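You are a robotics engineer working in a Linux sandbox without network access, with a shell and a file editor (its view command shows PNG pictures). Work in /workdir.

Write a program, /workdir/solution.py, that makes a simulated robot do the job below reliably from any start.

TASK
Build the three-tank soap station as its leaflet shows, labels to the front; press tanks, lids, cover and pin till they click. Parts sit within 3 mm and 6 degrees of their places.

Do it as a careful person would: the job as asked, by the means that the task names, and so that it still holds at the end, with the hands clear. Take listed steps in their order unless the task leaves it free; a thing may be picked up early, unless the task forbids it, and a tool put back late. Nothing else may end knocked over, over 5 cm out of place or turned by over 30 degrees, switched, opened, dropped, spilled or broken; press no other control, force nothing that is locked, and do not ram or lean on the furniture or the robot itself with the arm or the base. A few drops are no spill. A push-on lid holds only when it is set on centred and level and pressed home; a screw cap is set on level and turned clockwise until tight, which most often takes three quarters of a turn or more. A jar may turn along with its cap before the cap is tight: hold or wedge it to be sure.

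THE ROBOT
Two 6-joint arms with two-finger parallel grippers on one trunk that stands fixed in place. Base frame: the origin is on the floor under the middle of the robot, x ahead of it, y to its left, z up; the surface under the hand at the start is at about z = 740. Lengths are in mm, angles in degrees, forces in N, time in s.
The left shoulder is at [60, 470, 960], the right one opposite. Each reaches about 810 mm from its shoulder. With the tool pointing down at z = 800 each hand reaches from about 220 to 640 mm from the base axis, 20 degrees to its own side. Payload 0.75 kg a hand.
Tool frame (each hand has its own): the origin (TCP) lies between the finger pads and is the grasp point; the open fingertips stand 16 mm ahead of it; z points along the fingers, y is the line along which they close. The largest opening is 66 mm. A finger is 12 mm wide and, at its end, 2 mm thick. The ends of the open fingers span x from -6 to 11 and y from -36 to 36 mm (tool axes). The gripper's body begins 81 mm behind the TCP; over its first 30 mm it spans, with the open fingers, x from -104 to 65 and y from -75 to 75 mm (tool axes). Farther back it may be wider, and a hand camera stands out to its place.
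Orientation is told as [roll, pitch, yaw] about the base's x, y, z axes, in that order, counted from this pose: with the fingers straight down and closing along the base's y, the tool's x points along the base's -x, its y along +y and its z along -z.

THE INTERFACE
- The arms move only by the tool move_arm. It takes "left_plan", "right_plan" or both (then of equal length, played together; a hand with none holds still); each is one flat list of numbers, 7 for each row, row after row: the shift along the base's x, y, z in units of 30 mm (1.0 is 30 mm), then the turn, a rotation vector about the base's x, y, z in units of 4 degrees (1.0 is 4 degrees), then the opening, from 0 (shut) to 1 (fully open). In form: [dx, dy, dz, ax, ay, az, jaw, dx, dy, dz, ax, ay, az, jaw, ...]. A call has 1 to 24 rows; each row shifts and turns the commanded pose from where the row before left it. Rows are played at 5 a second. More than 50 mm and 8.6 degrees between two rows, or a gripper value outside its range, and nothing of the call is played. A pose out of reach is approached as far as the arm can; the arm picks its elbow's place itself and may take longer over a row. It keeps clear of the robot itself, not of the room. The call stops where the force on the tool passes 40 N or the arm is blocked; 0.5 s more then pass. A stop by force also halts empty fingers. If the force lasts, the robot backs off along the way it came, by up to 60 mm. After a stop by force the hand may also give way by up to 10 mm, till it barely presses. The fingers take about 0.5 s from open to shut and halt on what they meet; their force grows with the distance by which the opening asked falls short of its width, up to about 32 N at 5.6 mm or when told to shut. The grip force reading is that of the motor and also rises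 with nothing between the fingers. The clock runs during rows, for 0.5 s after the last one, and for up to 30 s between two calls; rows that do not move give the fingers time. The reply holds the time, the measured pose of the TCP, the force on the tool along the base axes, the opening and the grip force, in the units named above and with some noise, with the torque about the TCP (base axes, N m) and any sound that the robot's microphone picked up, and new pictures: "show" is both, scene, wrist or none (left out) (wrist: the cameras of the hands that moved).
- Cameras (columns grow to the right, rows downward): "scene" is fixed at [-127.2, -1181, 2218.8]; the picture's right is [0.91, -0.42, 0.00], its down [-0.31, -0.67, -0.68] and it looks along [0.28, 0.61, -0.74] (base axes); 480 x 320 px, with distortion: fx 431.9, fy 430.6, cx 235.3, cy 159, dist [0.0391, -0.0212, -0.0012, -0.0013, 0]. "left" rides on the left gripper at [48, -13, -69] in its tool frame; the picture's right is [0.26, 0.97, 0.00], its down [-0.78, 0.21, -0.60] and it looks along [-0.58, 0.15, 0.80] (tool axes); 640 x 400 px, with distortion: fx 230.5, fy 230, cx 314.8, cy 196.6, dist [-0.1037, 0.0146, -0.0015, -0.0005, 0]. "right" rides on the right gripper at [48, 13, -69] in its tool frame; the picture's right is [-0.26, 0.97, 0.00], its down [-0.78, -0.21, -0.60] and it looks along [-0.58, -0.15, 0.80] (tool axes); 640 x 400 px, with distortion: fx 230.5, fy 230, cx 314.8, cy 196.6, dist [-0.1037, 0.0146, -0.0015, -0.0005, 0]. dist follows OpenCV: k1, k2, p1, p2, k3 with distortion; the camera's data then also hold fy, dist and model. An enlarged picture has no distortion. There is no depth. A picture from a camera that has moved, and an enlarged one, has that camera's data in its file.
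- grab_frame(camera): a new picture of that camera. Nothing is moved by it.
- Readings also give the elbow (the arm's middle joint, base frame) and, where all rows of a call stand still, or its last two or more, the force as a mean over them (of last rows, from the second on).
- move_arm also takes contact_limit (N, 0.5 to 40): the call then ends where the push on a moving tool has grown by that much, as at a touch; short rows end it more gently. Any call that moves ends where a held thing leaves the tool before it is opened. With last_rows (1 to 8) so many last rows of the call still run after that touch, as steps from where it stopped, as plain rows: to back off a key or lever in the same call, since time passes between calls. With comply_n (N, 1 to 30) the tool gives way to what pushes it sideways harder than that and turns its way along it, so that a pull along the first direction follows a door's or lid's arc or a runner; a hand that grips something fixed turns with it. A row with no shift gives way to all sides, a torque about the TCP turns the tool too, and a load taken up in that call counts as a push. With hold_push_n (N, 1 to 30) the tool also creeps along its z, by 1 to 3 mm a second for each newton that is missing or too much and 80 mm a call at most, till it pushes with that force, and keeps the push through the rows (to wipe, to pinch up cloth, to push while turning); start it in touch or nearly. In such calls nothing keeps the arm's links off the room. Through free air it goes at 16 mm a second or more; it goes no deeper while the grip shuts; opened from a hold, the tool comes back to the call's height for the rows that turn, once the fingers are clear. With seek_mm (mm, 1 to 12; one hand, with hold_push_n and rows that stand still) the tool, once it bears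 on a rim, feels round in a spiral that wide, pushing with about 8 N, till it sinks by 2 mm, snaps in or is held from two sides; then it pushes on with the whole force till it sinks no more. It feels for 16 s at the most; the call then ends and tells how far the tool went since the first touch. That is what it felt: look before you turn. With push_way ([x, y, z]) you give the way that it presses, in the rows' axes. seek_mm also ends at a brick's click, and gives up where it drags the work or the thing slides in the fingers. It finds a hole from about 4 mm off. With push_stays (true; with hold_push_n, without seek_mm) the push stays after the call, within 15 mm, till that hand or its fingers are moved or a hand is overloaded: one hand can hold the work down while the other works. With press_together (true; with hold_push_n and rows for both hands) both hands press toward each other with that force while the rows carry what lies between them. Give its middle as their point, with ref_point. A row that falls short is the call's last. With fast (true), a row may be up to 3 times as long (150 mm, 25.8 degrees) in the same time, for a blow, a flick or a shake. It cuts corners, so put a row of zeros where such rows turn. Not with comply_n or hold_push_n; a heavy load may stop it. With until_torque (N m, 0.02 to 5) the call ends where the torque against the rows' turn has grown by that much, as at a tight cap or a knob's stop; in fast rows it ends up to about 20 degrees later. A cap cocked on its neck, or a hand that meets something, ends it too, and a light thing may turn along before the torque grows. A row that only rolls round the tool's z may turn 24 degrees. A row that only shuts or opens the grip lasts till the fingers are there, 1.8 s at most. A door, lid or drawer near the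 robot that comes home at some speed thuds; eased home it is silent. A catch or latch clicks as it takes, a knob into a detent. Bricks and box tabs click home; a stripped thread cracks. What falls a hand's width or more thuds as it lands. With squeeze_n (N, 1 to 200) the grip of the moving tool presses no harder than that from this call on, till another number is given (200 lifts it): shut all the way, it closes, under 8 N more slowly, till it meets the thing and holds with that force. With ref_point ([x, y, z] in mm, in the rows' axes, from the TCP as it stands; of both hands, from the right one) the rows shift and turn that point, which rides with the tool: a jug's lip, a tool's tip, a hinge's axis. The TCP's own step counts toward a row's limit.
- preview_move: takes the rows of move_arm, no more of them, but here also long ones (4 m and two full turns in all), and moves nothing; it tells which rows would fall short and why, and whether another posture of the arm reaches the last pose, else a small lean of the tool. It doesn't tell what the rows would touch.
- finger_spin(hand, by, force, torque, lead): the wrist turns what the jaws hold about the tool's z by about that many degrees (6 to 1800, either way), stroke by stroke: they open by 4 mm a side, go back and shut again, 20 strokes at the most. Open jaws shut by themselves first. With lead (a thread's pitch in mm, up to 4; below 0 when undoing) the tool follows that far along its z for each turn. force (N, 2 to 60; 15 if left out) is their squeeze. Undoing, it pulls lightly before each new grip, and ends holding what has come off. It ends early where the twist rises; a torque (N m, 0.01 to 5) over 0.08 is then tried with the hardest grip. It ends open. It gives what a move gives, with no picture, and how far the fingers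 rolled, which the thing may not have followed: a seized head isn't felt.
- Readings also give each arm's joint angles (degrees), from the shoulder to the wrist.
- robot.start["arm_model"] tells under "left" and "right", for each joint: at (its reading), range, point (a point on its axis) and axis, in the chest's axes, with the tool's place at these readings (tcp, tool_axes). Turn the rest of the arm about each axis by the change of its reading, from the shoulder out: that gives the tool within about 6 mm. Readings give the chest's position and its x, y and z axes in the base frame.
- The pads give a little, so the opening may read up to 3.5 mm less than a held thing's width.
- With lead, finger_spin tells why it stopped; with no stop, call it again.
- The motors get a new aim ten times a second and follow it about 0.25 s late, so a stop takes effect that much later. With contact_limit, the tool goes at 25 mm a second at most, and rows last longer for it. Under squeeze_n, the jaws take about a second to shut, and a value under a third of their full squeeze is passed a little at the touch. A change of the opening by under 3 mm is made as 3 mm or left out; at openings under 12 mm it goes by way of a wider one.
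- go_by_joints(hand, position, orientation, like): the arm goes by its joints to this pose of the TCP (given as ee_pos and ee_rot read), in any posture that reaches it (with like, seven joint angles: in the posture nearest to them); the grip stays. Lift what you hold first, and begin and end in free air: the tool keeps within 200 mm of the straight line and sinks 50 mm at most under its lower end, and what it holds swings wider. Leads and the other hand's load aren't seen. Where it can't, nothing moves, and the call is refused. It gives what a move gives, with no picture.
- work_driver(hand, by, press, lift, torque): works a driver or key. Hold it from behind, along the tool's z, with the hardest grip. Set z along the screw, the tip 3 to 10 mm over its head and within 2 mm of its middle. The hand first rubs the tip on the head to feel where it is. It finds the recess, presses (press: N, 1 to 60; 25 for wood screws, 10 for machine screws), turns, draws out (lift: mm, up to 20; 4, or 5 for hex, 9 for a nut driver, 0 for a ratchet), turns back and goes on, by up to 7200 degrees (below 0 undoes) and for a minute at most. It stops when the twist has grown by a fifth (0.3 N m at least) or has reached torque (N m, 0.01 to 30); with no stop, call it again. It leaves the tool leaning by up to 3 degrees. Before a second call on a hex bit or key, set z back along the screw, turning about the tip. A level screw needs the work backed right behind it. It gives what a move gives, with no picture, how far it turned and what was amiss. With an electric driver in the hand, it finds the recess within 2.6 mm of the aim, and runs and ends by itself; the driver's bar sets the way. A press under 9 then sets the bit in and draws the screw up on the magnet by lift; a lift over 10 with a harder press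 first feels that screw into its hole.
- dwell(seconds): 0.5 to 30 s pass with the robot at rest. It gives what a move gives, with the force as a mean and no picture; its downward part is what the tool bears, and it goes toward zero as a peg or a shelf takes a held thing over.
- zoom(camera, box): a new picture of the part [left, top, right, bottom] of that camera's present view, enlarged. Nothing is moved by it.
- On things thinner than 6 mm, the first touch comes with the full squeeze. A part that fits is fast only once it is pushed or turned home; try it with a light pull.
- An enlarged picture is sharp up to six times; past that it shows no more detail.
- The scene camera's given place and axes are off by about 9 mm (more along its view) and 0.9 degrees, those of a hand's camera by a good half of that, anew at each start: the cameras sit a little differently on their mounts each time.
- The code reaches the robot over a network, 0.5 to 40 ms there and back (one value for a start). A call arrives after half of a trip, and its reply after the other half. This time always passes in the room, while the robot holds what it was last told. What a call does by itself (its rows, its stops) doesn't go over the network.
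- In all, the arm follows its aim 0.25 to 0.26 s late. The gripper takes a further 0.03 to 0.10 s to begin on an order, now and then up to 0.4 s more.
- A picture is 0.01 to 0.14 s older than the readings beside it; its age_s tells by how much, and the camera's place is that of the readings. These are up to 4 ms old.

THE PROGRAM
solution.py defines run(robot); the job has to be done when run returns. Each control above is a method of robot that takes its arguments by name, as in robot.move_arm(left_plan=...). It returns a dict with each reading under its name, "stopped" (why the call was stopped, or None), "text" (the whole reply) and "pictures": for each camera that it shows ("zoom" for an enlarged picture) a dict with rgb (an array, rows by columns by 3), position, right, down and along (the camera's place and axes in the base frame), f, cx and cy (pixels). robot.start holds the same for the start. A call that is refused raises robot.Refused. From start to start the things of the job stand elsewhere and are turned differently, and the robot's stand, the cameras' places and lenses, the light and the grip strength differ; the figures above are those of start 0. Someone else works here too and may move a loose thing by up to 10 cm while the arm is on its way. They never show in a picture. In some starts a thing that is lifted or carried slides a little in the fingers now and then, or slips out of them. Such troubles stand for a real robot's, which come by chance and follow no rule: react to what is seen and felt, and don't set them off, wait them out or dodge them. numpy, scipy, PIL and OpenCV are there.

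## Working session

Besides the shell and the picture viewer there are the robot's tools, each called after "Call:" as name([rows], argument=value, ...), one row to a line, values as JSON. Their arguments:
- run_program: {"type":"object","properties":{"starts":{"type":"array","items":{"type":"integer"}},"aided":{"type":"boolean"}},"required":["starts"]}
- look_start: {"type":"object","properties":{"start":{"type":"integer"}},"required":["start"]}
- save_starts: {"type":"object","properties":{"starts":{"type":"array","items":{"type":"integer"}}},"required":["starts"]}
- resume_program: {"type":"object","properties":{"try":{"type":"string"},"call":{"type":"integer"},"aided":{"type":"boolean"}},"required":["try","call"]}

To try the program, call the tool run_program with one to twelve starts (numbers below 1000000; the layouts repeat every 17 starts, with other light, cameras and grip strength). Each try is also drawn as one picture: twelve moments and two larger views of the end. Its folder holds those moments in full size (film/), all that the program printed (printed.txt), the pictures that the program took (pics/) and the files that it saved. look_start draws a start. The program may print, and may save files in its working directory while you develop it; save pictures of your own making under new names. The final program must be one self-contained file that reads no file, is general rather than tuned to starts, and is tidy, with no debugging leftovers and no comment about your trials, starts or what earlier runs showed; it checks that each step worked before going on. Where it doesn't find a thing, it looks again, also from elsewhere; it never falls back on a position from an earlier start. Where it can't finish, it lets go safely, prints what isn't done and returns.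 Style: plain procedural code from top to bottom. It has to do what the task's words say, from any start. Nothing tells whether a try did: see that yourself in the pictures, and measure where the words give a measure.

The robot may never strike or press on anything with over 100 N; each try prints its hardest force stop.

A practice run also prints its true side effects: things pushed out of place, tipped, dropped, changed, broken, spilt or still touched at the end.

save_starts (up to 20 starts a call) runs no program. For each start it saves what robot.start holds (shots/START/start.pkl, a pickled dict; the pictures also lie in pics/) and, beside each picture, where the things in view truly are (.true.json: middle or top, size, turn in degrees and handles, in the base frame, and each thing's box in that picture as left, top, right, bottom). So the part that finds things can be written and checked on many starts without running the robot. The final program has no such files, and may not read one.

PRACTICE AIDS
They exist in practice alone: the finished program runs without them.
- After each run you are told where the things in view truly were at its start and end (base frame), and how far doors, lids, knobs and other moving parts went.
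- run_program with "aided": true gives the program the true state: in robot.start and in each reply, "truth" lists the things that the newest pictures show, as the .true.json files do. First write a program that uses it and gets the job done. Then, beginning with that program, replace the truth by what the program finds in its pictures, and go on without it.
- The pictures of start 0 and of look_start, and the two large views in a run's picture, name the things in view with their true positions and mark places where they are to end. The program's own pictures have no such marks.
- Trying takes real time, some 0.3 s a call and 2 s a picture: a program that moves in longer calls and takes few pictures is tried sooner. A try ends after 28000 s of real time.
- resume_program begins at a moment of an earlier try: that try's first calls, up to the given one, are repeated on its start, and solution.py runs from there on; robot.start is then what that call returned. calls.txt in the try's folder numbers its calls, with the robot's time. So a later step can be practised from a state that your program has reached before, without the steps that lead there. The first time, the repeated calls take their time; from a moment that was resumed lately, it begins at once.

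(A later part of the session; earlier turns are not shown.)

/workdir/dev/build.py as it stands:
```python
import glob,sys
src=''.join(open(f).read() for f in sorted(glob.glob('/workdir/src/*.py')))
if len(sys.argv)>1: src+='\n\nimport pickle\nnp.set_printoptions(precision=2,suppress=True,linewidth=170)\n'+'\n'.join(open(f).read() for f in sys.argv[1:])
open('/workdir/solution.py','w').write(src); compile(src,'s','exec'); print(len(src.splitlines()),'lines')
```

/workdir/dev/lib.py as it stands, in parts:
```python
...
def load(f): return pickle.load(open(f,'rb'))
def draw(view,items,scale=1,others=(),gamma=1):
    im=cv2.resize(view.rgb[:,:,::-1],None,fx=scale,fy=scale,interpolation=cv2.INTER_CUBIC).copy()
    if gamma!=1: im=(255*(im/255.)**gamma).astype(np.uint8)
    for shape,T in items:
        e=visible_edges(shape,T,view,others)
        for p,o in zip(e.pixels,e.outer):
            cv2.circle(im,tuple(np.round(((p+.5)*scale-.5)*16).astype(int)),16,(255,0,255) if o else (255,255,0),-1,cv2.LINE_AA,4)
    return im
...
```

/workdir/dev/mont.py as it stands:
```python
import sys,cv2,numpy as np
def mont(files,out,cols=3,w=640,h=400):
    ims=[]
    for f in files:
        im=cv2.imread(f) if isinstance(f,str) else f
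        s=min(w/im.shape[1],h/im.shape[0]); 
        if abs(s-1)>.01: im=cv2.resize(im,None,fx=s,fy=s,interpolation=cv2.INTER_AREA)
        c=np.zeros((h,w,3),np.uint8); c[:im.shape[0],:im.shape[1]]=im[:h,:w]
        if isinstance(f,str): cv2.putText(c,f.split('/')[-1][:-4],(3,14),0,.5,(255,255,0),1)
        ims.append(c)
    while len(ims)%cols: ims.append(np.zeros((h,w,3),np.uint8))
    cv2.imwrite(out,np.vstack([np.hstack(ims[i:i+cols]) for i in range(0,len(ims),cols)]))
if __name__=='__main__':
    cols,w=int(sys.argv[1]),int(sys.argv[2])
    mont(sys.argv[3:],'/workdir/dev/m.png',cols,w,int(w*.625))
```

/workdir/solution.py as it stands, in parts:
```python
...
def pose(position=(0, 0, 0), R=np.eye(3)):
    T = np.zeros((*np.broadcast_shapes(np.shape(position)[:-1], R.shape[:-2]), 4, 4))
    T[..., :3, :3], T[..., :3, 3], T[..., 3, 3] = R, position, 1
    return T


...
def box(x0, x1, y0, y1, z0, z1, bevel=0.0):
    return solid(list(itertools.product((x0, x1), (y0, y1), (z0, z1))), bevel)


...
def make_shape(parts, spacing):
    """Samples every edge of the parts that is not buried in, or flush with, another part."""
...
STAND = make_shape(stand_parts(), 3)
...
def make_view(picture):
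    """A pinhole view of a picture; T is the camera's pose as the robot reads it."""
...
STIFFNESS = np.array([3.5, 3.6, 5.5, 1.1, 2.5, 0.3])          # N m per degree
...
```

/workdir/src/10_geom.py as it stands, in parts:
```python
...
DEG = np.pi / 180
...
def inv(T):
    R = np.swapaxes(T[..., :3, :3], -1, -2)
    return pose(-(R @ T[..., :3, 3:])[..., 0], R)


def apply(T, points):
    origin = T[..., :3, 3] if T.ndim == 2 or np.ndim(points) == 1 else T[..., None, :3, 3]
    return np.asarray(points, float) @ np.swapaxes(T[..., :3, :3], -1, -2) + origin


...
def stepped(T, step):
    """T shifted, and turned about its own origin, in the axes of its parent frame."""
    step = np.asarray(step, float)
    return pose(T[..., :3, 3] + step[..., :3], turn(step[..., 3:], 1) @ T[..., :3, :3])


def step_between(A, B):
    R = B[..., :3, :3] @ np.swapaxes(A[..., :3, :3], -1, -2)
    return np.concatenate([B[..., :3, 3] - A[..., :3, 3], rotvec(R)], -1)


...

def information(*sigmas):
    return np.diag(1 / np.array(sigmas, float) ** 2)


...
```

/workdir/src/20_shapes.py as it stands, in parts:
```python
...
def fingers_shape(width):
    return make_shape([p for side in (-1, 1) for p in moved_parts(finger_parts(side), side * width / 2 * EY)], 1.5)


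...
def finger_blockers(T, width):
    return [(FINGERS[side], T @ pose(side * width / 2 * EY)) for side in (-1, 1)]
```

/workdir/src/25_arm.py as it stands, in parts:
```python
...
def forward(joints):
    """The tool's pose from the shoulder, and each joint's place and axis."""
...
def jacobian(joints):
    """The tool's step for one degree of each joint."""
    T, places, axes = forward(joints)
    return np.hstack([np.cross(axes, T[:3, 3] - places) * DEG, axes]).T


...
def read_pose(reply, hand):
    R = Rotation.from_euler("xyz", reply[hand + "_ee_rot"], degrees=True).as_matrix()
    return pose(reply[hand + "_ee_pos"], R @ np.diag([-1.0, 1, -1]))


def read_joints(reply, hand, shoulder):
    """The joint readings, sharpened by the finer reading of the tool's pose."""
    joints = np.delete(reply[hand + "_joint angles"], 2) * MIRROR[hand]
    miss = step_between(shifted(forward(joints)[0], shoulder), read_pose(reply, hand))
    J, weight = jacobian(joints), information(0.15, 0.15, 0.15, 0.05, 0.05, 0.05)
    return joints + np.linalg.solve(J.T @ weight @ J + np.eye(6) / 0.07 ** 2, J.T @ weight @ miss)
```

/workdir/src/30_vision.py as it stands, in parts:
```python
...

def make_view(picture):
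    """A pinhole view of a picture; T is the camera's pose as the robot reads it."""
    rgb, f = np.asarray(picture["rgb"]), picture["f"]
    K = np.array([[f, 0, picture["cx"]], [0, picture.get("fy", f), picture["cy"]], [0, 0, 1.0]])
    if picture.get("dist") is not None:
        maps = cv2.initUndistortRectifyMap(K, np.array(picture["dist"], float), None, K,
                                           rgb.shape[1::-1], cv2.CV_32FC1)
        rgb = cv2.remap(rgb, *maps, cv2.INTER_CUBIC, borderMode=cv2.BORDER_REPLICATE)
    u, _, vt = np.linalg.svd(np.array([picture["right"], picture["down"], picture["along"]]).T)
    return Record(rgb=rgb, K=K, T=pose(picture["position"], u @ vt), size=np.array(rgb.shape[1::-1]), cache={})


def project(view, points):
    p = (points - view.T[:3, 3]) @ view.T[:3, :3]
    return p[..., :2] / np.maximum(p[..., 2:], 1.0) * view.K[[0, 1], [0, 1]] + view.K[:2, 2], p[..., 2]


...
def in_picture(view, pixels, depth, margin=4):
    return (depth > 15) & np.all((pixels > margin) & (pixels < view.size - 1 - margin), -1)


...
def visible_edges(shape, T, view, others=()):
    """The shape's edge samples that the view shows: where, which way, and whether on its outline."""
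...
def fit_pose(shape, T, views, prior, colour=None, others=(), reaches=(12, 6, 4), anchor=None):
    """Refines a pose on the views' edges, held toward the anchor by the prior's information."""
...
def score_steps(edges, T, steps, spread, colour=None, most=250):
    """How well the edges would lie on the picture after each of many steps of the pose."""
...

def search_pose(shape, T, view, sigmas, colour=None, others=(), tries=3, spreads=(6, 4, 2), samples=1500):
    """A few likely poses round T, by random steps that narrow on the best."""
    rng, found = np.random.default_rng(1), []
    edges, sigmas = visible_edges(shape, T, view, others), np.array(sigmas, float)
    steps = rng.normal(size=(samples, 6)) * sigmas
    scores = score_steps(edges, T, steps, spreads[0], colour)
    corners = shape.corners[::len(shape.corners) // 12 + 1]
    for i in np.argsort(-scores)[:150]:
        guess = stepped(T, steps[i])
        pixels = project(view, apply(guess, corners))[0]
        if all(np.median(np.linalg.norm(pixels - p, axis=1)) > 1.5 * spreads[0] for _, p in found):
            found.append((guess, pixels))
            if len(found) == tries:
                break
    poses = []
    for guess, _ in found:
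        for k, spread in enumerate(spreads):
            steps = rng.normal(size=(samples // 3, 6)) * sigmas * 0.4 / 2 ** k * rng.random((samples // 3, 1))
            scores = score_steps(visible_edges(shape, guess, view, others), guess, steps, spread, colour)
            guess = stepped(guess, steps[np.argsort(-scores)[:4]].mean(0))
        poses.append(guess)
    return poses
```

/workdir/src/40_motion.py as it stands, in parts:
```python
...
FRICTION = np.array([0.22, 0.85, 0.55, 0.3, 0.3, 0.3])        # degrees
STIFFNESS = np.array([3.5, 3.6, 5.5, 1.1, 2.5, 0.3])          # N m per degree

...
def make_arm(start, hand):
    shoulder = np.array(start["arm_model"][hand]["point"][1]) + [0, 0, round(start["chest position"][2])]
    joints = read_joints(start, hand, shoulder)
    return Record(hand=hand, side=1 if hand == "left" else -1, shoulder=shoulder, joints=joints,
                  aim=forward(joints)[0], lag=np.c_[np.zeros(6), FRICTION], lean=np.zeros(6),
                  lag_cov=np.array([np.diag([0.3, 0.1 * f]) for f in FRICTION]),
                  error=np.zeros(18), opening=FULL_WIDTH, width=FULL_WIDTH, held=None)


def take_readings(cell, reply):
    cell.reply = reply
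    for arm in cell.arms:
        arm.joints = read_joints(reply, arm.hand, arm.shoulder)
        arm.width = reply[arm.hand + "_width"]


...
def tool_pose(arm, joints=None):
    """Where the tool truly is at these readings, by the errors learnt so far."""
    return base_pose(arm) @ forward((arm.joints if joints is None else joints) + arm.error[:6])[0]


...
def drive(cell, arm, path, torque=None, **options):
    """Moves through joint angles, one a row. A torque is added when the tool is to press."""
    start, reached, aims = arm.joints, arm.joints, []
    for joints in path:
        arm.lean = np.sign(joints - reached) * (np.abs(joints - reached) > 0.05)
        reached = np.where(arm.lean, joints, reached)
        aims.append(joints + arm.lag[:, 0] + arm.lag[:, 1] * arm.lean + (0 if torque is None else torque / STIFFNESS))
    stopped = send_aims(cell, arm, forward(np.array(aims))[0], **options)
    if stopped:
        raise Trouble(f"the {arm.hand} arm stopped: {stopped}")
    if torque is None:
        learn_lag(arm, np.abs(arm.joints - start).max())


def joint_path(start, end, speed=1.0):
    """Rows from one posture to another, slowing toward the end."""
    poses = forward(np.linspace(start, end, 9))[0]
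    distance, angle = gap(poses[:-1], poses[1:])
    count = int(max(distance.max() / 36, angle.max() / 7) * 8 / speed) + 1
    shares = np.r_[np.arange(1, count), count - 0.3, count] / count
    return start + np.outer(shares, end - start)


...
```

Call:
run_program(starts=[1], aided=true)

```text
start 1: the program ran to its end; ended at 157 s after 158 calls; force stops 0; side effects: none; picture: runs/011_start1/film.png
truly, at the start (base frame, mm): drip pan middle [559.0, 240.0, 758.0], turned -90.0 degrees; pump unit middle [401.0, 326.0, 776.0], turned -14.0 degrees; green push plate middle [416.0, 68.0, 768.0], turned -16.0 degrees; pump unit middle [345.0, 230.0, 778.0], turned -90.0 degrees; orange push plate middle [469.0, 291.0, 768.0], turned 148.0 degrees; pump unit middle [380.0, 143.0, 776.0], turned 62.0 degrees; blue push plate middle [461.0, 203.0, 768.0], turned 77.0 degrees; soap tank middle [590.0, -420.0, 799.0], turned -90.0 degrees; soap lid middle [475.0, -330.0, 758.0], turned -90.0 degrees; lotion tank middle [590.0, -240.0, 799.0], turned -90.0 degrees; lotion lid middle [475.0, -420.0, 758.0], turned -90.0 degrees; gel tank middle [590.0, -330.0, 799.0], turned -90.0 degrees; gel lid middle [519.0, -224.0, 758.0], turned 39.0 degrees; top cover middle [365.0, -330.0, 772.0], turned -90.0 degrees; lock pin middle [296.0, -366.0, 748.0], turned 30.0 degrees; tank stand middle [495.0, -50.0, 850.0], turned -90.0 degrees
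truly, at the end (base frame, mm): drip pan middle [559.0, 240.0, 758.0], turned -90.0 degrees; pump unit middle [401.0, 326.0, 776.0], turned -14.0 degrees; green push plate middle [416.0, 68.0, 768.0], turned -16.0 degrees; pump unit middle [345.0, 230.0, 778.0], turned -90.0 degrees; orange push plate middle [469.0, 291.0, 768.0], turned 148.0 degrees; pump unit middle [380.0, 143.0, 776.0], turned 62.0 degrees; blue push plate middle [461.0, 203.0, 768.0], turned 77.0 degrees; soap tank middle [590.0, -420.0, 799.0], turned -90.0 degrees; soap lid middle [475.0, -330.0, 758.0], turned -90.0 degrees; lotion tank middle [590.0, -240.0, 799.0], turned -90.0 degrees; lotion lid middle [475.0, -420.0, 758.0], turned -90.0 degrees; gel tank middle [590.0, -330.0, 799.0], turned -90.0 degrees; gel lid middle [519.0, -224.0, 758.0], turned 39.0 degrees; top cover middle [365.0, -330.0, 772.0], turned -90.0 degrees; lock pin middle [296.0, -366.0, 748.0], turned 30.0 degrees; tank stand middle [495.0, -50.0, 850.0], turned -90.0 degrees
```

```bash
cd /workdir; cat > dev/fr.py <<'E'
exec(open('/workdir/dev/lib.py').read())
log=load(sys.argv[1]+'/log.pkl')
for tag in('go','it0','it1','it2','dn'):
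    e=np.array([step_between(d['T'],d['Tr']) for d in log if d['tag']==tag]); print(tag,'rms',np.sqrt((e**2).mean(0)),'max',abs(e).max(0))
for d in log:
    if d['tag']=='go': print(d['lag'].T.ravel())
X=[];Y=[]
for i,d in enumerate(log):
    if d['tag']=='p':
        J=jacobian(d['q']); t=(J[:3]/DEG/1000).T@-d['W'][:3]-J[3:].T@d['W'][3:]
        print(d['F'],'move',step_between(d['T'],d['Tr']).round(1),'W',d['W'].round(1),'dq',(d['aim']-d['q']-d['lag'][:,0]).round(1),'tau',t.round(1),'want',d['tau'].round(1))
        X.append(d['aim']-d['q']-d['lag'][:,0]);Y.append(t)
X=np.array(X);Y=np.array(Y)
if len(X): print([np.polyfit(X[:,j],Y[:,j],1) for j in range(6)])
E
python3 dev/fr.py runs/011_start1
```

```text
go rms [0.92 5.89 3.78 1.42 0.63 1.84] max [1.17 9.9  6.35 2.44 0.79 3.07]
it0 rms [0.62 1.57 1.37 0.36 0.24 0.52] max [1.19 5.13 4.33 1.23 0.73 1.81]
it1 rms [0.62 0.78 0.85 0.17 0.25 0.38] max [1.22 1.87 1.5  0.34 0.65 1.32]
it2 rms [0.74 0.89 0.74 0.21 0.21 0.23] max [1.58 1.86 1.57 0.62 0.33 0.62]
dn rms [0.61 0.5  0.85 0.16 0.13 0.19] max [1.3  0.87 1.72 0.29 0.25 0.4 ]
[ 0.28  0.23  0.05 -0.65 -0.19  1.33  0.2   0.8   0.56  0.35  0.32  0.19]
[ 0.29 -0.26 -0.25 -2.08 -0.31  2.15  0.19  0.93  0.56  0.09  0.33  0.09]
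[ 0.51 -1.04  0.83 -2.7  -1.55  2.78  0.12  1.09  0.49  0.09  0.16  0.13]
5 move [-0.2  0.   0.2 -0.2 -0.1  0.1] W [0.6 2.6 7.4 0.  0.2 0. ] dq [-0.1  0.6  0.2  0.3 -0.  -0.3] tau [-0.8  3.3  2.2 -0.3  0.2  0. ] want [ 0.   2.1  1.1 -0.   0.   0. ]
10 move [-0.2  0.   0.2 -0.2 -0.1  0.2] W [-0.2  0.9  6.6  0.1 -0.1 -0. ] dq [-0.1  1.2  0.3  0.3 -0.  -0.2] tau [-0.4  2.9  1.6 -0.2  0.2 -0. ] want [ 0.   4.3  2.1 -0.   0.   0. ]
15 move [-0.3  0.   0.1 -0.4 -0.3 -0.2] W [ 1.8  2.8 15.2  0.1  0.1  0. ] dq [-0.2  1.8  0.5  0.7  0.1 -1. ] tau [-0.6  7.   4.5 -0.3  0.6  0. ] want [ 0.   6.4  3.2 -0.   0.   0. ]
20 move [-0.3 -0.   0.  -0.3 -0.2 -0.2] W [ 3.4  3.3 17.8  0.1  0.1 -0. ] dq [-0.2  2.4  0.7  0.5  0.1 -0.8] tau [-0.4  8.4  5.6 -0.2  0.9 -0. ] want [ 0.   8.5  4.2 -0.   0.   0. ]
25 move [-0.2  0.   0.  -0.2 -0.2 -0.2] W [-0.3  0.7 21.   0.2 -0.2  0. ] dq [-0.1  3.   0.9  0.4  0.1 -0.6] tau [-0.3  9.2  4.7 -0.1  0.3  0. ] want [ 0.  10.6  5.3 -0.   0.   0. ]
15 move [-0.2  0.   0.2 -0.1 -0.1 -0.2] W [-0.7  0.9 10.8  0.2 -0.2 -0. ] dq [-0.1  1.8  0.5  0.2  0.  -0.5] tau [-0.5  4.8  2.5 -0.2  0.2 -0. ] want [ 0.   6.4  3.2 -0.   0.   0. ]
5 move [-0.4  0.1  0.2 -0.3 -0.2 -0.2] W [ 1.9  2.2  4.9 -0.1  0.2  0. ] dq [-0.2  0.7  0.1  0.5  0.  -0.8] tau [-0.4  2.5  2.  -0.1  0.4  0. ] want [ 0.   2.1  1.1 -0.   0.   0. ]
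5 move [ 0.   0.4  0.2  0.7 -0.2 -0.5] W [1.4 1.  0.6 0.  0.  0. ] dq [-0.   0.6  0.1  0.9 -0.3 -1.5] tau [-0.1  0.6  0.9  0.2 -0.1  0. ] want [ 0.   2.1  1.1  0.2 -0.6 -0. ]
10 move [-0.   0.4  0.1  0.6 -0.2 -0.3] W [ 2.9  2.2  5.5  0.1 -0.   0. ] dq [-0.   1.2  0.2  1.4 -0.5 -1.6] tau [-0.1  3.1  2.8  0.5 -0.7 -0.1] want [ 0.   4.2  2.2  0.4 -1.1 -0. ]
15 move [-0.1  0.3  0.   0.4 -0.3  0.2] W [ 4.   3.5  9.7  0.  -0.2  0.1] dq [ 0.1  1.8  0.3  2.3 -0.7 -1.7] tau [-0.4  5.2  4.5  0.9 -1.3  0. ] want [ 0.   6.4  3.4  0.6 -1.7 -0. ]
20 move [-0.6  0.   0.1  0.3 -0.3  0. ] W [ 7.   3.8 14.2  0.1 -0.2  0.1] dq [-0.1  2.4  0.5  2.  -1.1 -1.5] tau [ 0.1  7.5  6.5  1.2 -2.   0. ] want [ 0.   8.5  4.5  0.8 -2.2 -0. ]
25 move [-0.6  0.   0.1  0.4 -0.3  0. ] W [ 5.3  4.1 18.2  0.1 -0.2 -0.1] dq [-0.   3.   0.6  2.4 -1.3 -1.7] tau [-0.2  9.1  7.   1.1 -2.3 -0.1] want [ 0.  10.6  5.6  1.  -2.8 -0. ]
15 move [-0.6  0.1  0.1  0.4 -0.3  0.1] W [ 2.2  2.5 12.4 -0.  -0.2 -0. ] dq [-0.   1.8  0.3  1.9 -0.8 -1.5] tau [-0.4  6.   4.2  0.8 -1.5  0. ] want [ 0.   6.4  3.4  0.6 -1.7 -0. ]
5 move [-0.8 -0.   0.3  0.3 -0.3 -0.2] W [1.3 1.4 3.1 0.  0.1 0. ] dq [-0.1  0.7 -0.1  1.  -0.5 -1.3] tau [-0.2  1.7  1.5  0.3 -0.3 -0. ] want [ 0.   2.1  1.1  0.2 -0.6 -0. ]
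5 move [ 0.   0.   0.1  0.  -0.3  0.4] W [ 2.   1.   3.9 -0.  -0.1 -0. ] dq [ 0.   0.6  0.2 -0.4 -0.1  0.6] tau [ 0.1  2.1  1.8 -0.4  0.1  0.1] want [ 0.   2.1  1.  -0.3 -0.4 -0. ]
10 move [-0.  -0.  -0.   0.  -0.4  0.4] W [4.  1.4 7.8 0.2 0.1 0.1] dq [-0.   1.2  0.3 -0.8 -0.2  0.7] tau [ 0.3  4.   3.2 -0.9 -0.2  0. ] want [ 0.   4.1  2.  -0.6 -0.7 -0. ]
15 move [-0.1 -0.1 -0.1  0.  -0.2  0.2] W [ 3.6  4.3  9.6  0.2 -0.  -0.1] dq [ 0.   1.7  0.5 -1.  -0.4  0.4] tau [-0.7  5.   4.  -1.4 -0.5 -0. ] want [ 0.   6.2  2.9 -1.  -1.1 -0. ]
20 move [-0.  -0.2 -0.1 -0.  -0.4  0.2] W [ 4.4  3.6 14.8  0.2 -0.  -0.1] dq [-0.   2.4  0.5 -1.5 -0.4  0.6] tau [-0.2  7.2  5.2 -1.7 -0.7 -0.1] want [ 0.   8.2  3.9 -1.3 -1.5 -0. ]
25 move [ 0.  -0.2 -0.1 -0.  -0.3  0. ] W [ 5.5  5.2 18.2  0.3 -0.1 -0.1] dq [-0.   2.9  0.7 -1.8 -0.5  0.4] tau [-0.6  9.   6.6 -2.1 -0.8  0. ] want [ 0.  10.3  4.9 -1.6 -1.8 -0. ]
15 move [-0.2 -0.3 -0.1 -0.1 -0.2  0.1] W [ 3.8  5.3 10.9  0.2 -0.2 -0.2] dq [-0.   1.8  0.4 -1.  -0.3  0.2] tau [-0.9  5.7  4.5 -1.5 -0.5 -0. ] want [ 0.   6.2  2.9 -1.  -1.1 -0. ]
5 move [-1.  -0.7  0.2 -0.1 -0.1  0.4] W [-0.8  0.9  2.9 -0.  -0.1 -0.1] dq [ 0.   0.7  0.1  0.  -0.2  0.1] tau [-0.4  1.2  0.5 -0.2 -0.2  0. ] want [ 0.   2.1  1.  -0.3 -0.4 -0. ]
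[array([ 0.87, -0.28]), array([ 3.2 , -0.17]), array([6.28, 1.35]), array([ 0.74, -0.52]), array([2.06, 0.3 ]), array([ 0., -0.])]
```

```bash
cd /workdir
cat > dev/plat.py <<'E'
exec(open('/workdir/dev/lib.py').read())
ims=[]
for s in(5,13,7,2):
    d=load(f'shots/{s}/start.pkl'); v=make_view(d['pictures']['scene'])
    th=json.load(open(f'shots/{s}/pics/000_scene.true.json'))['things']; S=[t['centre'] for t in th if t['name']=='tank stand'][0]
    pl=make_shape([box(-300,230,-600,600,813,833)],8); tb=make_shape([box(270,950,-700,600,720,740)],8); mat=make_shape([box(-190,140,-430,430,-10,0)],8)
    ims.append(draw(v,[(pl,np.eye(4)),(tb,np.eye(4)),(STAND,pose([S[0],S[1],750])),(mat,pose([S[0],S[1],750]))],2,gamma=.7))
mont(ims,'dev/m.png',2,960,640)
E
python3 dev/plat.py
```

```text
(no output)
```

View /workdir/dev/m.png

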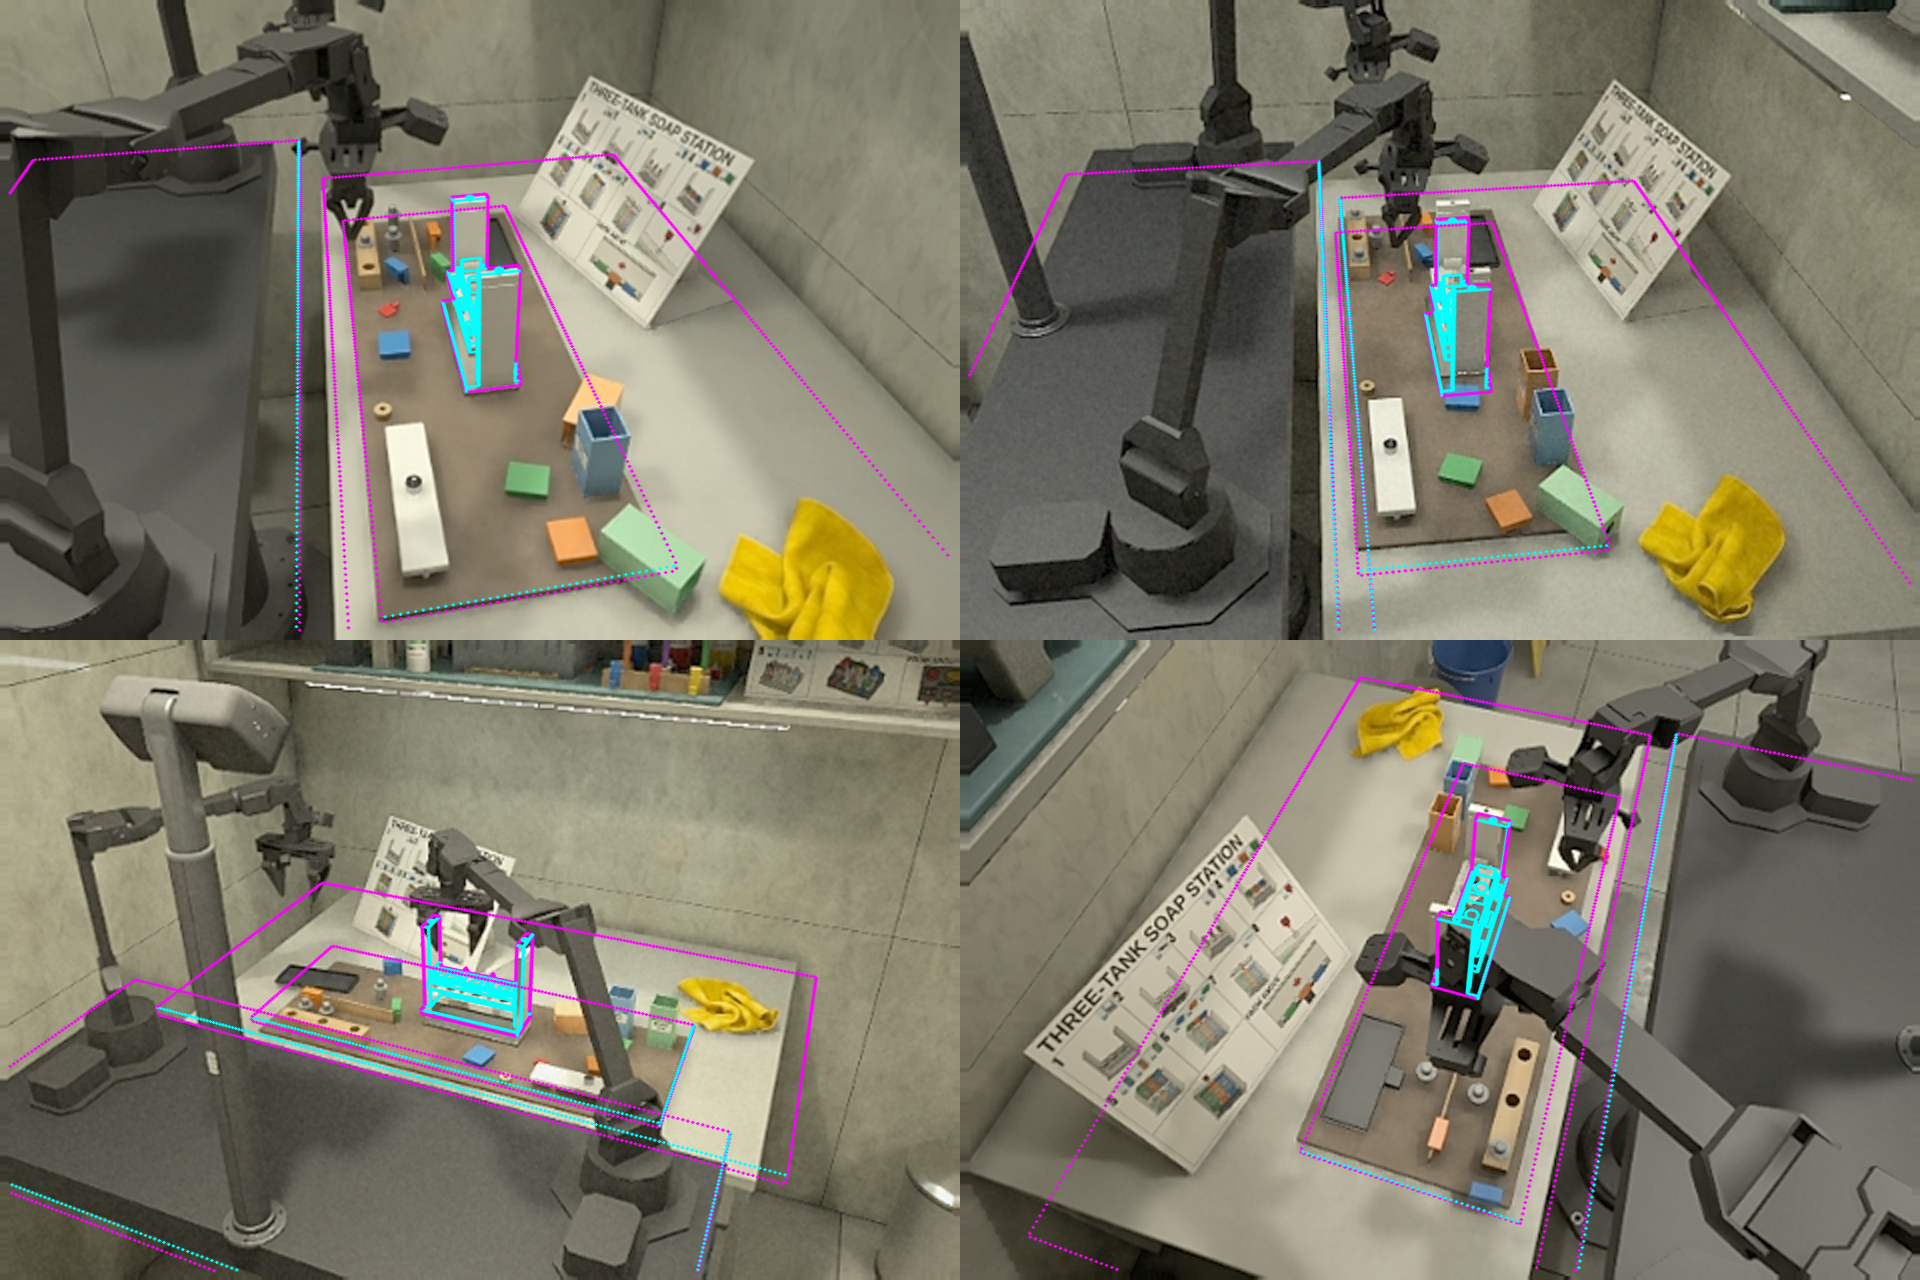

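```bash
cd /workdir; python3 - <<'E'
s=open('src/30_vision.py').read()
a=s.index('def search_pose')
s=s[:a]+'''def best_steps(shape, T, view, steps, spread, colour, others, count):
    """The poses after the best few of the steps that differ in the picture."""
    scores = score_steps(visible_edges(shape, T, view, others), T, steps, spread, colour)
    corners, found = shape.corners[::len(shape.corners) // 12 + 1], []
    for i in np.argsort(-scores)[:150]:
        guess = stepped(T, steps[i])
        pixels = project(view, apply(guess, corners))[0]
        if all(np.median(np.linalg.norm(pixels - p, axis=1)) > 1.5 * spread for _, p in found):
            found.append((guess, pixels))
            if len(found) == count:
                break
    return [guess for guess, _ in found]


def search_pose(shape, T, view, cov, colour=None, others=(), tries=3, samples=1500):
    """A few likely poses round T, by random steps that narrow on the best."""
    rng, root = np.random.default_rng(1), np.linalg.cholesky(cov).T
    poses = best_steps(shape, T, view, rng.normal(size=(samples, 6)) @ root, 6, colour, others, tries)
    for k, spread in enumerate((6, 4, 2)):
        steps = rng.normal(size=(500, 6)) @ root * rng.random((500, 1)) * 0.4 / 2 ** k
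        scores = [score_steps(visible_edges(shape, guess, view, others), guess, steps, spread, colour) for guess in poses]
        poses = [stepped(guess, steps[np.argsort(-score)[:4]].mean(0)) for guess, score in zip(poses, scores)]
    return poses


def locate(shape, T, cov, views, colour=None, others=(), tries=2, samples=1500):
    """The best fit of a shape that is thought to be at T, with that covariance."""
    prior, fits = np.linalg.inv(cov), []
    for guess in [T] + search_pose(shape, T, views[0], cov, colour, others, tries, samples):
        if len(views) > 1:
            guess = fit_pose(shape, guess, views[:1], prior, colour, others, (6, 4), T).T
        fit = fit_pose(shape, guess, views, prior, colour, others, (9, 6, 4), T)
        step = step_between(T, fit.T)
        fit.merit, fit.cov = fit.score - 0.003 * step @ prior @ step, np.linalg.inv(fit.info + prior)
        fits.append(fit)
    return max(fits, key=lambda fit: fit.merit)
'''
s=s.replace('''def make_view(picture):
    """A pinhole view of a picture; T is the camera's pose as the robot reads it."""''','''def camera_of(picture):
    u, _, vt = np.linalg.svd(np.array([picture["right"], picture["down"], picture["along"]]).T)
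    return pose(picture["position"], u @ vt)


def make_view(picture, T=None):
    """A picture without distortion, with its camera's pose."""''').replace('''    u, _, vt = np.linalg.svd(np.array([picture["right"], picture["down"], picture["along"]]).T)
    return Record(rgb=rgb, K=K, T=pose(picture["position"], u @ vt), size=np.array(rgb.shape[1::-1]), cache={})''','''    return Record(rgb=rgb, K=K, T=camera_of(picture) if T is None else T, size=np.array(rgb.shape[1::-1]), cache={})''')
open('src/30_vision.py','w').write(s)
s=open('src/10_geom.py').read()
s=s.replace('''def information(*sigmas):
    return np.diag(1 / np.array(sigmas, float) ** 2)
''','''def covariance(*sigmas):
    return np.diag(np.array(sigmas, float) ** 2)


def information(*sigmas):
    return np.linalg.inv(covariance(*sigmas))
''')
open('src/10_geom.py','w').write(s)
s=open('src/40_motion.py').read()
s=s.replace('[3.5, 3.6, 5.5, 1.1, 2.5, 0.3]','[3.5, 3.1, 6.5, 0.9, 2.0, 0.3]')
s=s.replace('''                  error=np.zeros(18), opening''','''                  lens=start["pictures"][hand], camera=inv(read_pose(start, hand)) @ camera_of(start["pictures"][hand]),
                  error=np.zeros(18), opening''')
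s=s.replace('shares = np.r_[np.arange(1, count), count - 0.3, count] / count','shares = np.r_[np.arange(1, count), count - 0.4, count - 0.1, count] / count')
s=s.replace('np.abs(joints - reached) > 0.05)\n        reached = np.where(arm.lean, joints, reached)','np.abs(joints - reached) > 0.04)\n        reached = np.where(arm.lean, joints, reached)')
open('src/40_motion.py','w').write(s)
E
cat > src/45_calib.py <<'E'


# ----------------------------------------------------------------------------
# Learning the robot's errors while it works: one Kalman filter over each arm's
# joint offsets, base and camera mount, and the places of stand and board
# ----------------------------------------------------------------------------

ARM_DOUBT = (0.7, 0.7, 1, 2.5, 2.5, 2.5, 4, 4, 5, 0.4, 0.4, 0.4, 4, 4, 4, 0.35, 0.35, 0.35)
ARM_DRIFT = (0.01, 0.02, 0.02, 0.03, 0.03, 0.03, 0.1, 0.1, 0.1, 0, 0, 0, 0, 0, 0, 0, 0, 0)
UNMODELLED = covariance(0.3, 0.3, 0.3, 0.06, 0.06, 0.06)
ARM_SLOTS = {"left": slice(0, 18), "right": slice(18, 36)}
MARK_SLOTS = {"stand": slice(36, 39), "board": slice(39, 42)}
ON_PLANE = np.eye(6)[:, [0, 1, 5]]


def camera_pose(arm, joints, error=None):
    error = arm.error if error is None else error
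    return (stepped(pose(arm.shoulder), error[..., 6:12]) @ forward(joints + error[..., :6])[0]
            @ stepped(arm.camera, error[..., 12:]))


def arm_view(arm, picture, joints):
    view = make_view(picture, camera_pose(arm, joints))
    view.arm, view.joints = arm, joints
    return view


def refresh(views):
    for view in views:
        view.T = camera_pose(view.arm, view.joints)


def photograph(cell, arm):
    reply = cell.robot.grab_frame(camera=arm.hand)
    take_readings(cell, reply)
    return arm_view(arm, reply["pictures"][arm.hand], arm.joints)


def close_up(cell, arm, points, narrowest=110):
    """An enlarged view round some points, or none where they are not in the picture."""
    lens, local = arm.lens, apply(inv(camera_pose(arm, arm.joints)), points)
    flat = np.clip(local[:, :2] / np.maximum(local[:, 2:], 10), -1.6, 1.6)
    r2 = np.sum(flat ** 2, 1, keepdims=True)
    pixels = flat * (1 + lens["dist"][0] * r2 + lens["dist"][1] * r2 ** 2) * lens["f"] + [lens["cx"], lens["cy"]]
    size = np.array(np.shape(lens["rgb"])[1::-1])
    low, high = np.clip(pixels.min(0), 0, size), np.clip(pixels.max(0), 0, size)
    if np.any(high - low < 3):
        return []
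    extent = size * np.clip(np.max((high - low + 24) / size), narrowest / size[0], 0.8)
    corner = np.clip((low + high - extent) / 2, 0, size - extent)
    reply = cell.robot.zoom(camera=arm.hand, box=np.r_[corner, corner + extent].astype(int).tolist())
    take_readings(cell, reply)
    return [arm_view(arm, reply["pictures"]["zoom"], arm.joints)]


def sensitivity(view, T, on_tool=False):
    """How a thing at T would seem to shift with each of the filter's values."""
    arm, H = view.arm, np.zeros((6, 42))
    errors = arm.error + 0.01 * np.eye(18)
    H[:, ARM_SLOTS[arm.hand]] = step_between(T, view.T @ inv(camera_pose(arm, view.joints, errors)) @ T).T / 0.01
    if on_tool:
        H[:, ARM_SLOTS[arm.hand]][:, :12] = 0
    return H


def learn(cell, H, cov, T, fit):
    gain = cell.cov @ H.T @ np.linalg.inv(cov)
    change = gain @ step_between(T, fit.T)
    cell.cov = cell.cov - gain @ (cov - fit.cov) @ gain.T
    cell.cov = (cell.cov + cell.cov.T) / 2
    for arm in cell.arms:
        arm.error = arm.error + change[ARM_SLOTS[arm.hand]]
    for name, slot in MARK_SLOTS.items():
        cell.marks[name].T = stepped(cell.marks[name].T, ON_PLANE @ change[slot])


def doubt_mark(cell, name, shift, angle):
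    slot = MARK_SLOTS[name]
    cell.cov[slot, slot] += covariance(shift, shift, angle)


def sight_fingers(cell, views):
    """Learns from the open fingers how the camera sits on the hand."""
    refresh(views)
    arm = views[0].arm
    T = tool_pose(arm, views[0].joints)
    H = sensitivity(views[0], T, on_tool=True)
    cov = H @ cell.cov @ H.T + covariance(0.15, 0.15, 0.15, 0.15, 0.15, 0.15)
    fit = locate(fingers_shape(arm.width), T, cov, views, tries=4)
    if fit.score > 0.35:
        learn(cell, H, cov, T, fit)
    return fit.score > 0.35


def sight_mark(cell, name, views, others, least=0.35):
    """Learns from the stand or the board where the camera truly is. Tells whether it was seen."""
    refresh(views)
    mark, slot = cell.marks[name], ARM_SLOTS[views[0].arm.hand]
    cell.cov[slot, slot] += covariance(*ARM_DRIFT)
    H = sensitivity(views[0], mark.T)
    H[:, MARK_SLOTS[name]] = ON_PLANE
    cov = H @ cell.cov @ H.T + UNMODELLED
    lost = np.trace(cov[:3, :3]) > 5 ** 2
    fit = locate(mark.shape, mark.T, cov, views, others=others, tries=4 if lost else 1, samples=5000 if lost else 500)
    note(name, views[0].arm.hand, round(fit.score, 2), fit.count, step_between(mark.T, fit.T), np.sqrt(np.diag(cov)))
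    seen = fit.score > least and fit.count > 60
    if seen:
        learn(cell, H, cov, mark.T, fit)
        refresh(views)
    return seen
E
cat >> dev/lib.py <<'E'
def note(*a): print(*a)
E
cat > dev/cal3.py <<'E'
exec(open('/workdir/dev/lib.py').read())
S,start,data=load('runs/009_start1/cal.pkl')
cell=Record(arms=[make_arm(start,h) for h in('left','right')],cov=covariance(*ARM_DOUBT,*ARM_DOUBT,3,3,.5,3,3,.5),marks={'stand':Record(shape=STAND,T=pose(S-[0,0,100])),'board':Record(T=pose(S-[0,0,100]))})
A={a.hand:a for a in cell.arms}; V=[]
for a in cell.arms: print(sight_fingers(cell,[arm_view(a,start['pictures'][a.hand],a.joints)]),a.error[12:])
t0=time.time()
for d in data:
    a=A[d['h']]; q=read_joints(d['r'],a.hand,a.shoulder); vs=[arm_view(a,p,q) for p in d['pics']]; V.append(vs)
    sight_mark(cell,'stand',vs,finger_blockers(tool_pose(a,q),66))
    for v in vs: v.cache={}
print(time.time()-t0); print([a.error for a in cell.arms],cell.marks['stand'].T)
for vs in V: refresh(vs)
pickle.dump((cell.marks['stand'].T,V),open('dev/V1.pkl','wb'))
E
python3 dev/cal3.py | awk 'NR<10||NR%3==0||NR>52'
```

```text
True [ 4.62  1.97 -3.21 -0.18  0.04 -0.01]
True [-2.42 -1.2   4.49 -0.25 -0.27 -0.17]
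stand right 0.53 1881 [-2.3   2.89 -0.04 -0.06 -0.39  1.01] [21.59 24.55 15.56  2.85  2.56  2.62]
stand right 0.44 2454 [ 3.14  1.97  4.3   0.38 -0.51 -0.  ] [5.01 3.61 4.18 0.48 0.74 0.61]
stand right 0.53 2831 [-1.29  1.59 -0.37  0.12  0.17  0.22] [1.45 1.18 1.03 0.16 0.2  0.23]
stand right 0.49 2846 [ 0.48 -0.19  0.12 -0.01  0.01 -0.05] [0.55 0.63 0.6  0.1  0.1  0.1 ]
stand right 0.58 2027 [-0.23  0.31 -0.17 -0.01  0.07 -0.04] [1.32 1.22 0.97 0.18 0.24 0.14]
stand right 0.58 2144 [-0.03  0.08 -0.12 -0.03  0.08 -0.01] [0.57 0.63 0.62 0.11 0.11 0.1 ]
stand right 0.48 2107 [-0.57 -0.11 -0.17  0.06  0.02  0.13] [0.68 0.68 0.63 0.11 0.11 0.1 ]
stand right 0.45 2620 [-0.31  0.03 -0.06  0.01 -0.01 -0.01] [0.57 0.51 0.52 0.08 0.09 0.08]
stand right 0.53 1040 [-0.18 -0.14 -0.01  0.    0.04 -0.  ] [0.64 0.66 0.61 0.09 0.1  0.09]
stand right 0.47 2214 [-0.36  0.47  0.94  0.13  0.06 -0.  ] [0.64 0.61 0.71 0.1  0.1  0.08]
stand right 0.62 1263 [-0.29  0.15 -0.08  0.03  0.02 -0.02] [0.48 0.48 0.55 0.08 0.09 0.08]
stand right 0.48 2213 [-0.28 -0.16 -0.31 -0.01  0.03  0.02] [0.65 0.52 0.55 0.08 0.09 0.08]
stand right 0.53 1642 [ 0.38  0.16  0.26  0.02  0.01 -0.02] [0.58 0.51 0.53 0.08 0.09 0.08]
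stand left 0.53 2657 [ 0.22 -1.26  2.26 -0.1  -0.18  0.1 ] [7.59 7.25 7.29 0.98 0.67 0.93]
stand left 0.57 2576 [-0.18 -0.18  0.37 -0.04  0.02  0.  ] [0.57 0.62 0.6  0.1  0.11 0.1 ]
stand left 0.55 2915 [-0.28  0.17 -0.51 -0.06  0.05 -0.01] [0.56 0.67 0.65 0.11 0.11 0.11]
stand left 0.54 2345 [-0.2  -0.08 -0.58  0.05  0.02  0.04] [0.62 0.56 0.7  0.09 0.1  0.1 ]
stand left 0.52 2581 [-1.25  0.87 -1.1   0.09  0.06 -0.  ] [0.7  0.74 0.66 0.1  0.1  0.09]
stand left 0.5 2203 [-0.29  0.17 -0.41  0.02 -0.02  0.02] [0.53 0.54 0.55 0.09 0.09 0.08]
stand left 0.53 2178 [-0.19  0.12 -0.45  0.01 -0.03 -0.02] [0.52 0.51 0.57 0.08 0.09 0.08]
stand left 0.53 3072 [-0.27 -0.27 -0.1   0.01  0.02 -0.02] [0.54 0.62 0.54 0.09 0.1  0.09]
stand left 0.51 2960 [ 0.42  0.58 -0.04  0.03 -0.01  0.05] [0.59 0.69 0.67 0.09 0.09 0.09]
stand left 0.46 2922 [ 0.05  0.32 -0.24  0.01  0.    0.03] [0.62 0.68 0.63 0.09 0.09 0.08]
14.763494491577148
[array([ 0.36, -0.26,  0.11, -1.04,  2.41,  1.18,  4.42, -0.38,  0.92, -0.04,  0.26,  0.1 ,  4.62,  1.9 , -3.45, -0.23,  0.2 , -0.  ]), array([ 0.11, -0.31,  0.32, -0.21,  0.33,  0.95,  0.82, -0.02,  2.33, -0.08,  0.34,  0.04, -2.34, -1.27,  4.41, -0.32, -0.21, -0.18])] [[  1.    -0.     0.   492.06]
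 [  0.     1.     0.   -49.56]
 [  0.     0.     1.   750.  ]
 [  0.     0.     0.     1.  ]]
```

```bash
cd /workdir; cat > dev/ortho.py <<'E'
exec(open('/workdir/dev/lib.py').read())
TS,V=load('dev/V1.pkl')
def ortho(z,s=2):
    ys,xs=np.meshgrid(np.arange(480,-480,-1/s),np.arange(200,-230,-1/s)); P=np.stack([xs+TS[0,3],ys+TS[1,3],np.full_like(xs,z)],-1)
    acc=[]
    for vs in V:
        v=vs[0]; px,d=project(v,P); ok=in_picture(v,px,d)
        im=cv2.remap(v.rgb,px.astype(np.float32),None,cv2.INTER_LINEAR); im[~ok]=0; acc.append(im)
    acc=np.array(acc); g=acc.max(-1); n=(g>25).sum(0); order=np.argsort(g,0); idx=np.clip(len(acc)-n//2-1,0,len(acc)-1)
    k=np.take_along_axis(order,idx[None],0); im=np.take_along_axis(acc,k[...,None],0)[0][:,:,::-1].copy()
    for y in range(-450,451,50): cv2.putText(im,str(y),(int((480-y)*s),12),0,.4,(0,255,255)); cv2.line(im,(int((480-y)*s),14),(int((480-y)*s),24),(0,255,255))
    for x in range(-200,201,50): cv2.putText(im,str(x),(0,int((200-x)*s)),0,.4,(0,255,255)); cv2.line(im,(30,int((200-x)*s)),(44,int((200-x)*s)),(0,255,255))
    return im
cv2.imwrite('dev/m.png',np.vstack([ortho(750,1.5),ortho(775,1.5)]))
E
python3 dev/ortho.py; cd runs/006_start2; python3 ../../dev/mont.py 2 900 s?_V.png; mv ../../dev/m.png ../../dev/m1.png; cd ../..; python3 dev/ortho.py
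```

```text
(no output)
```

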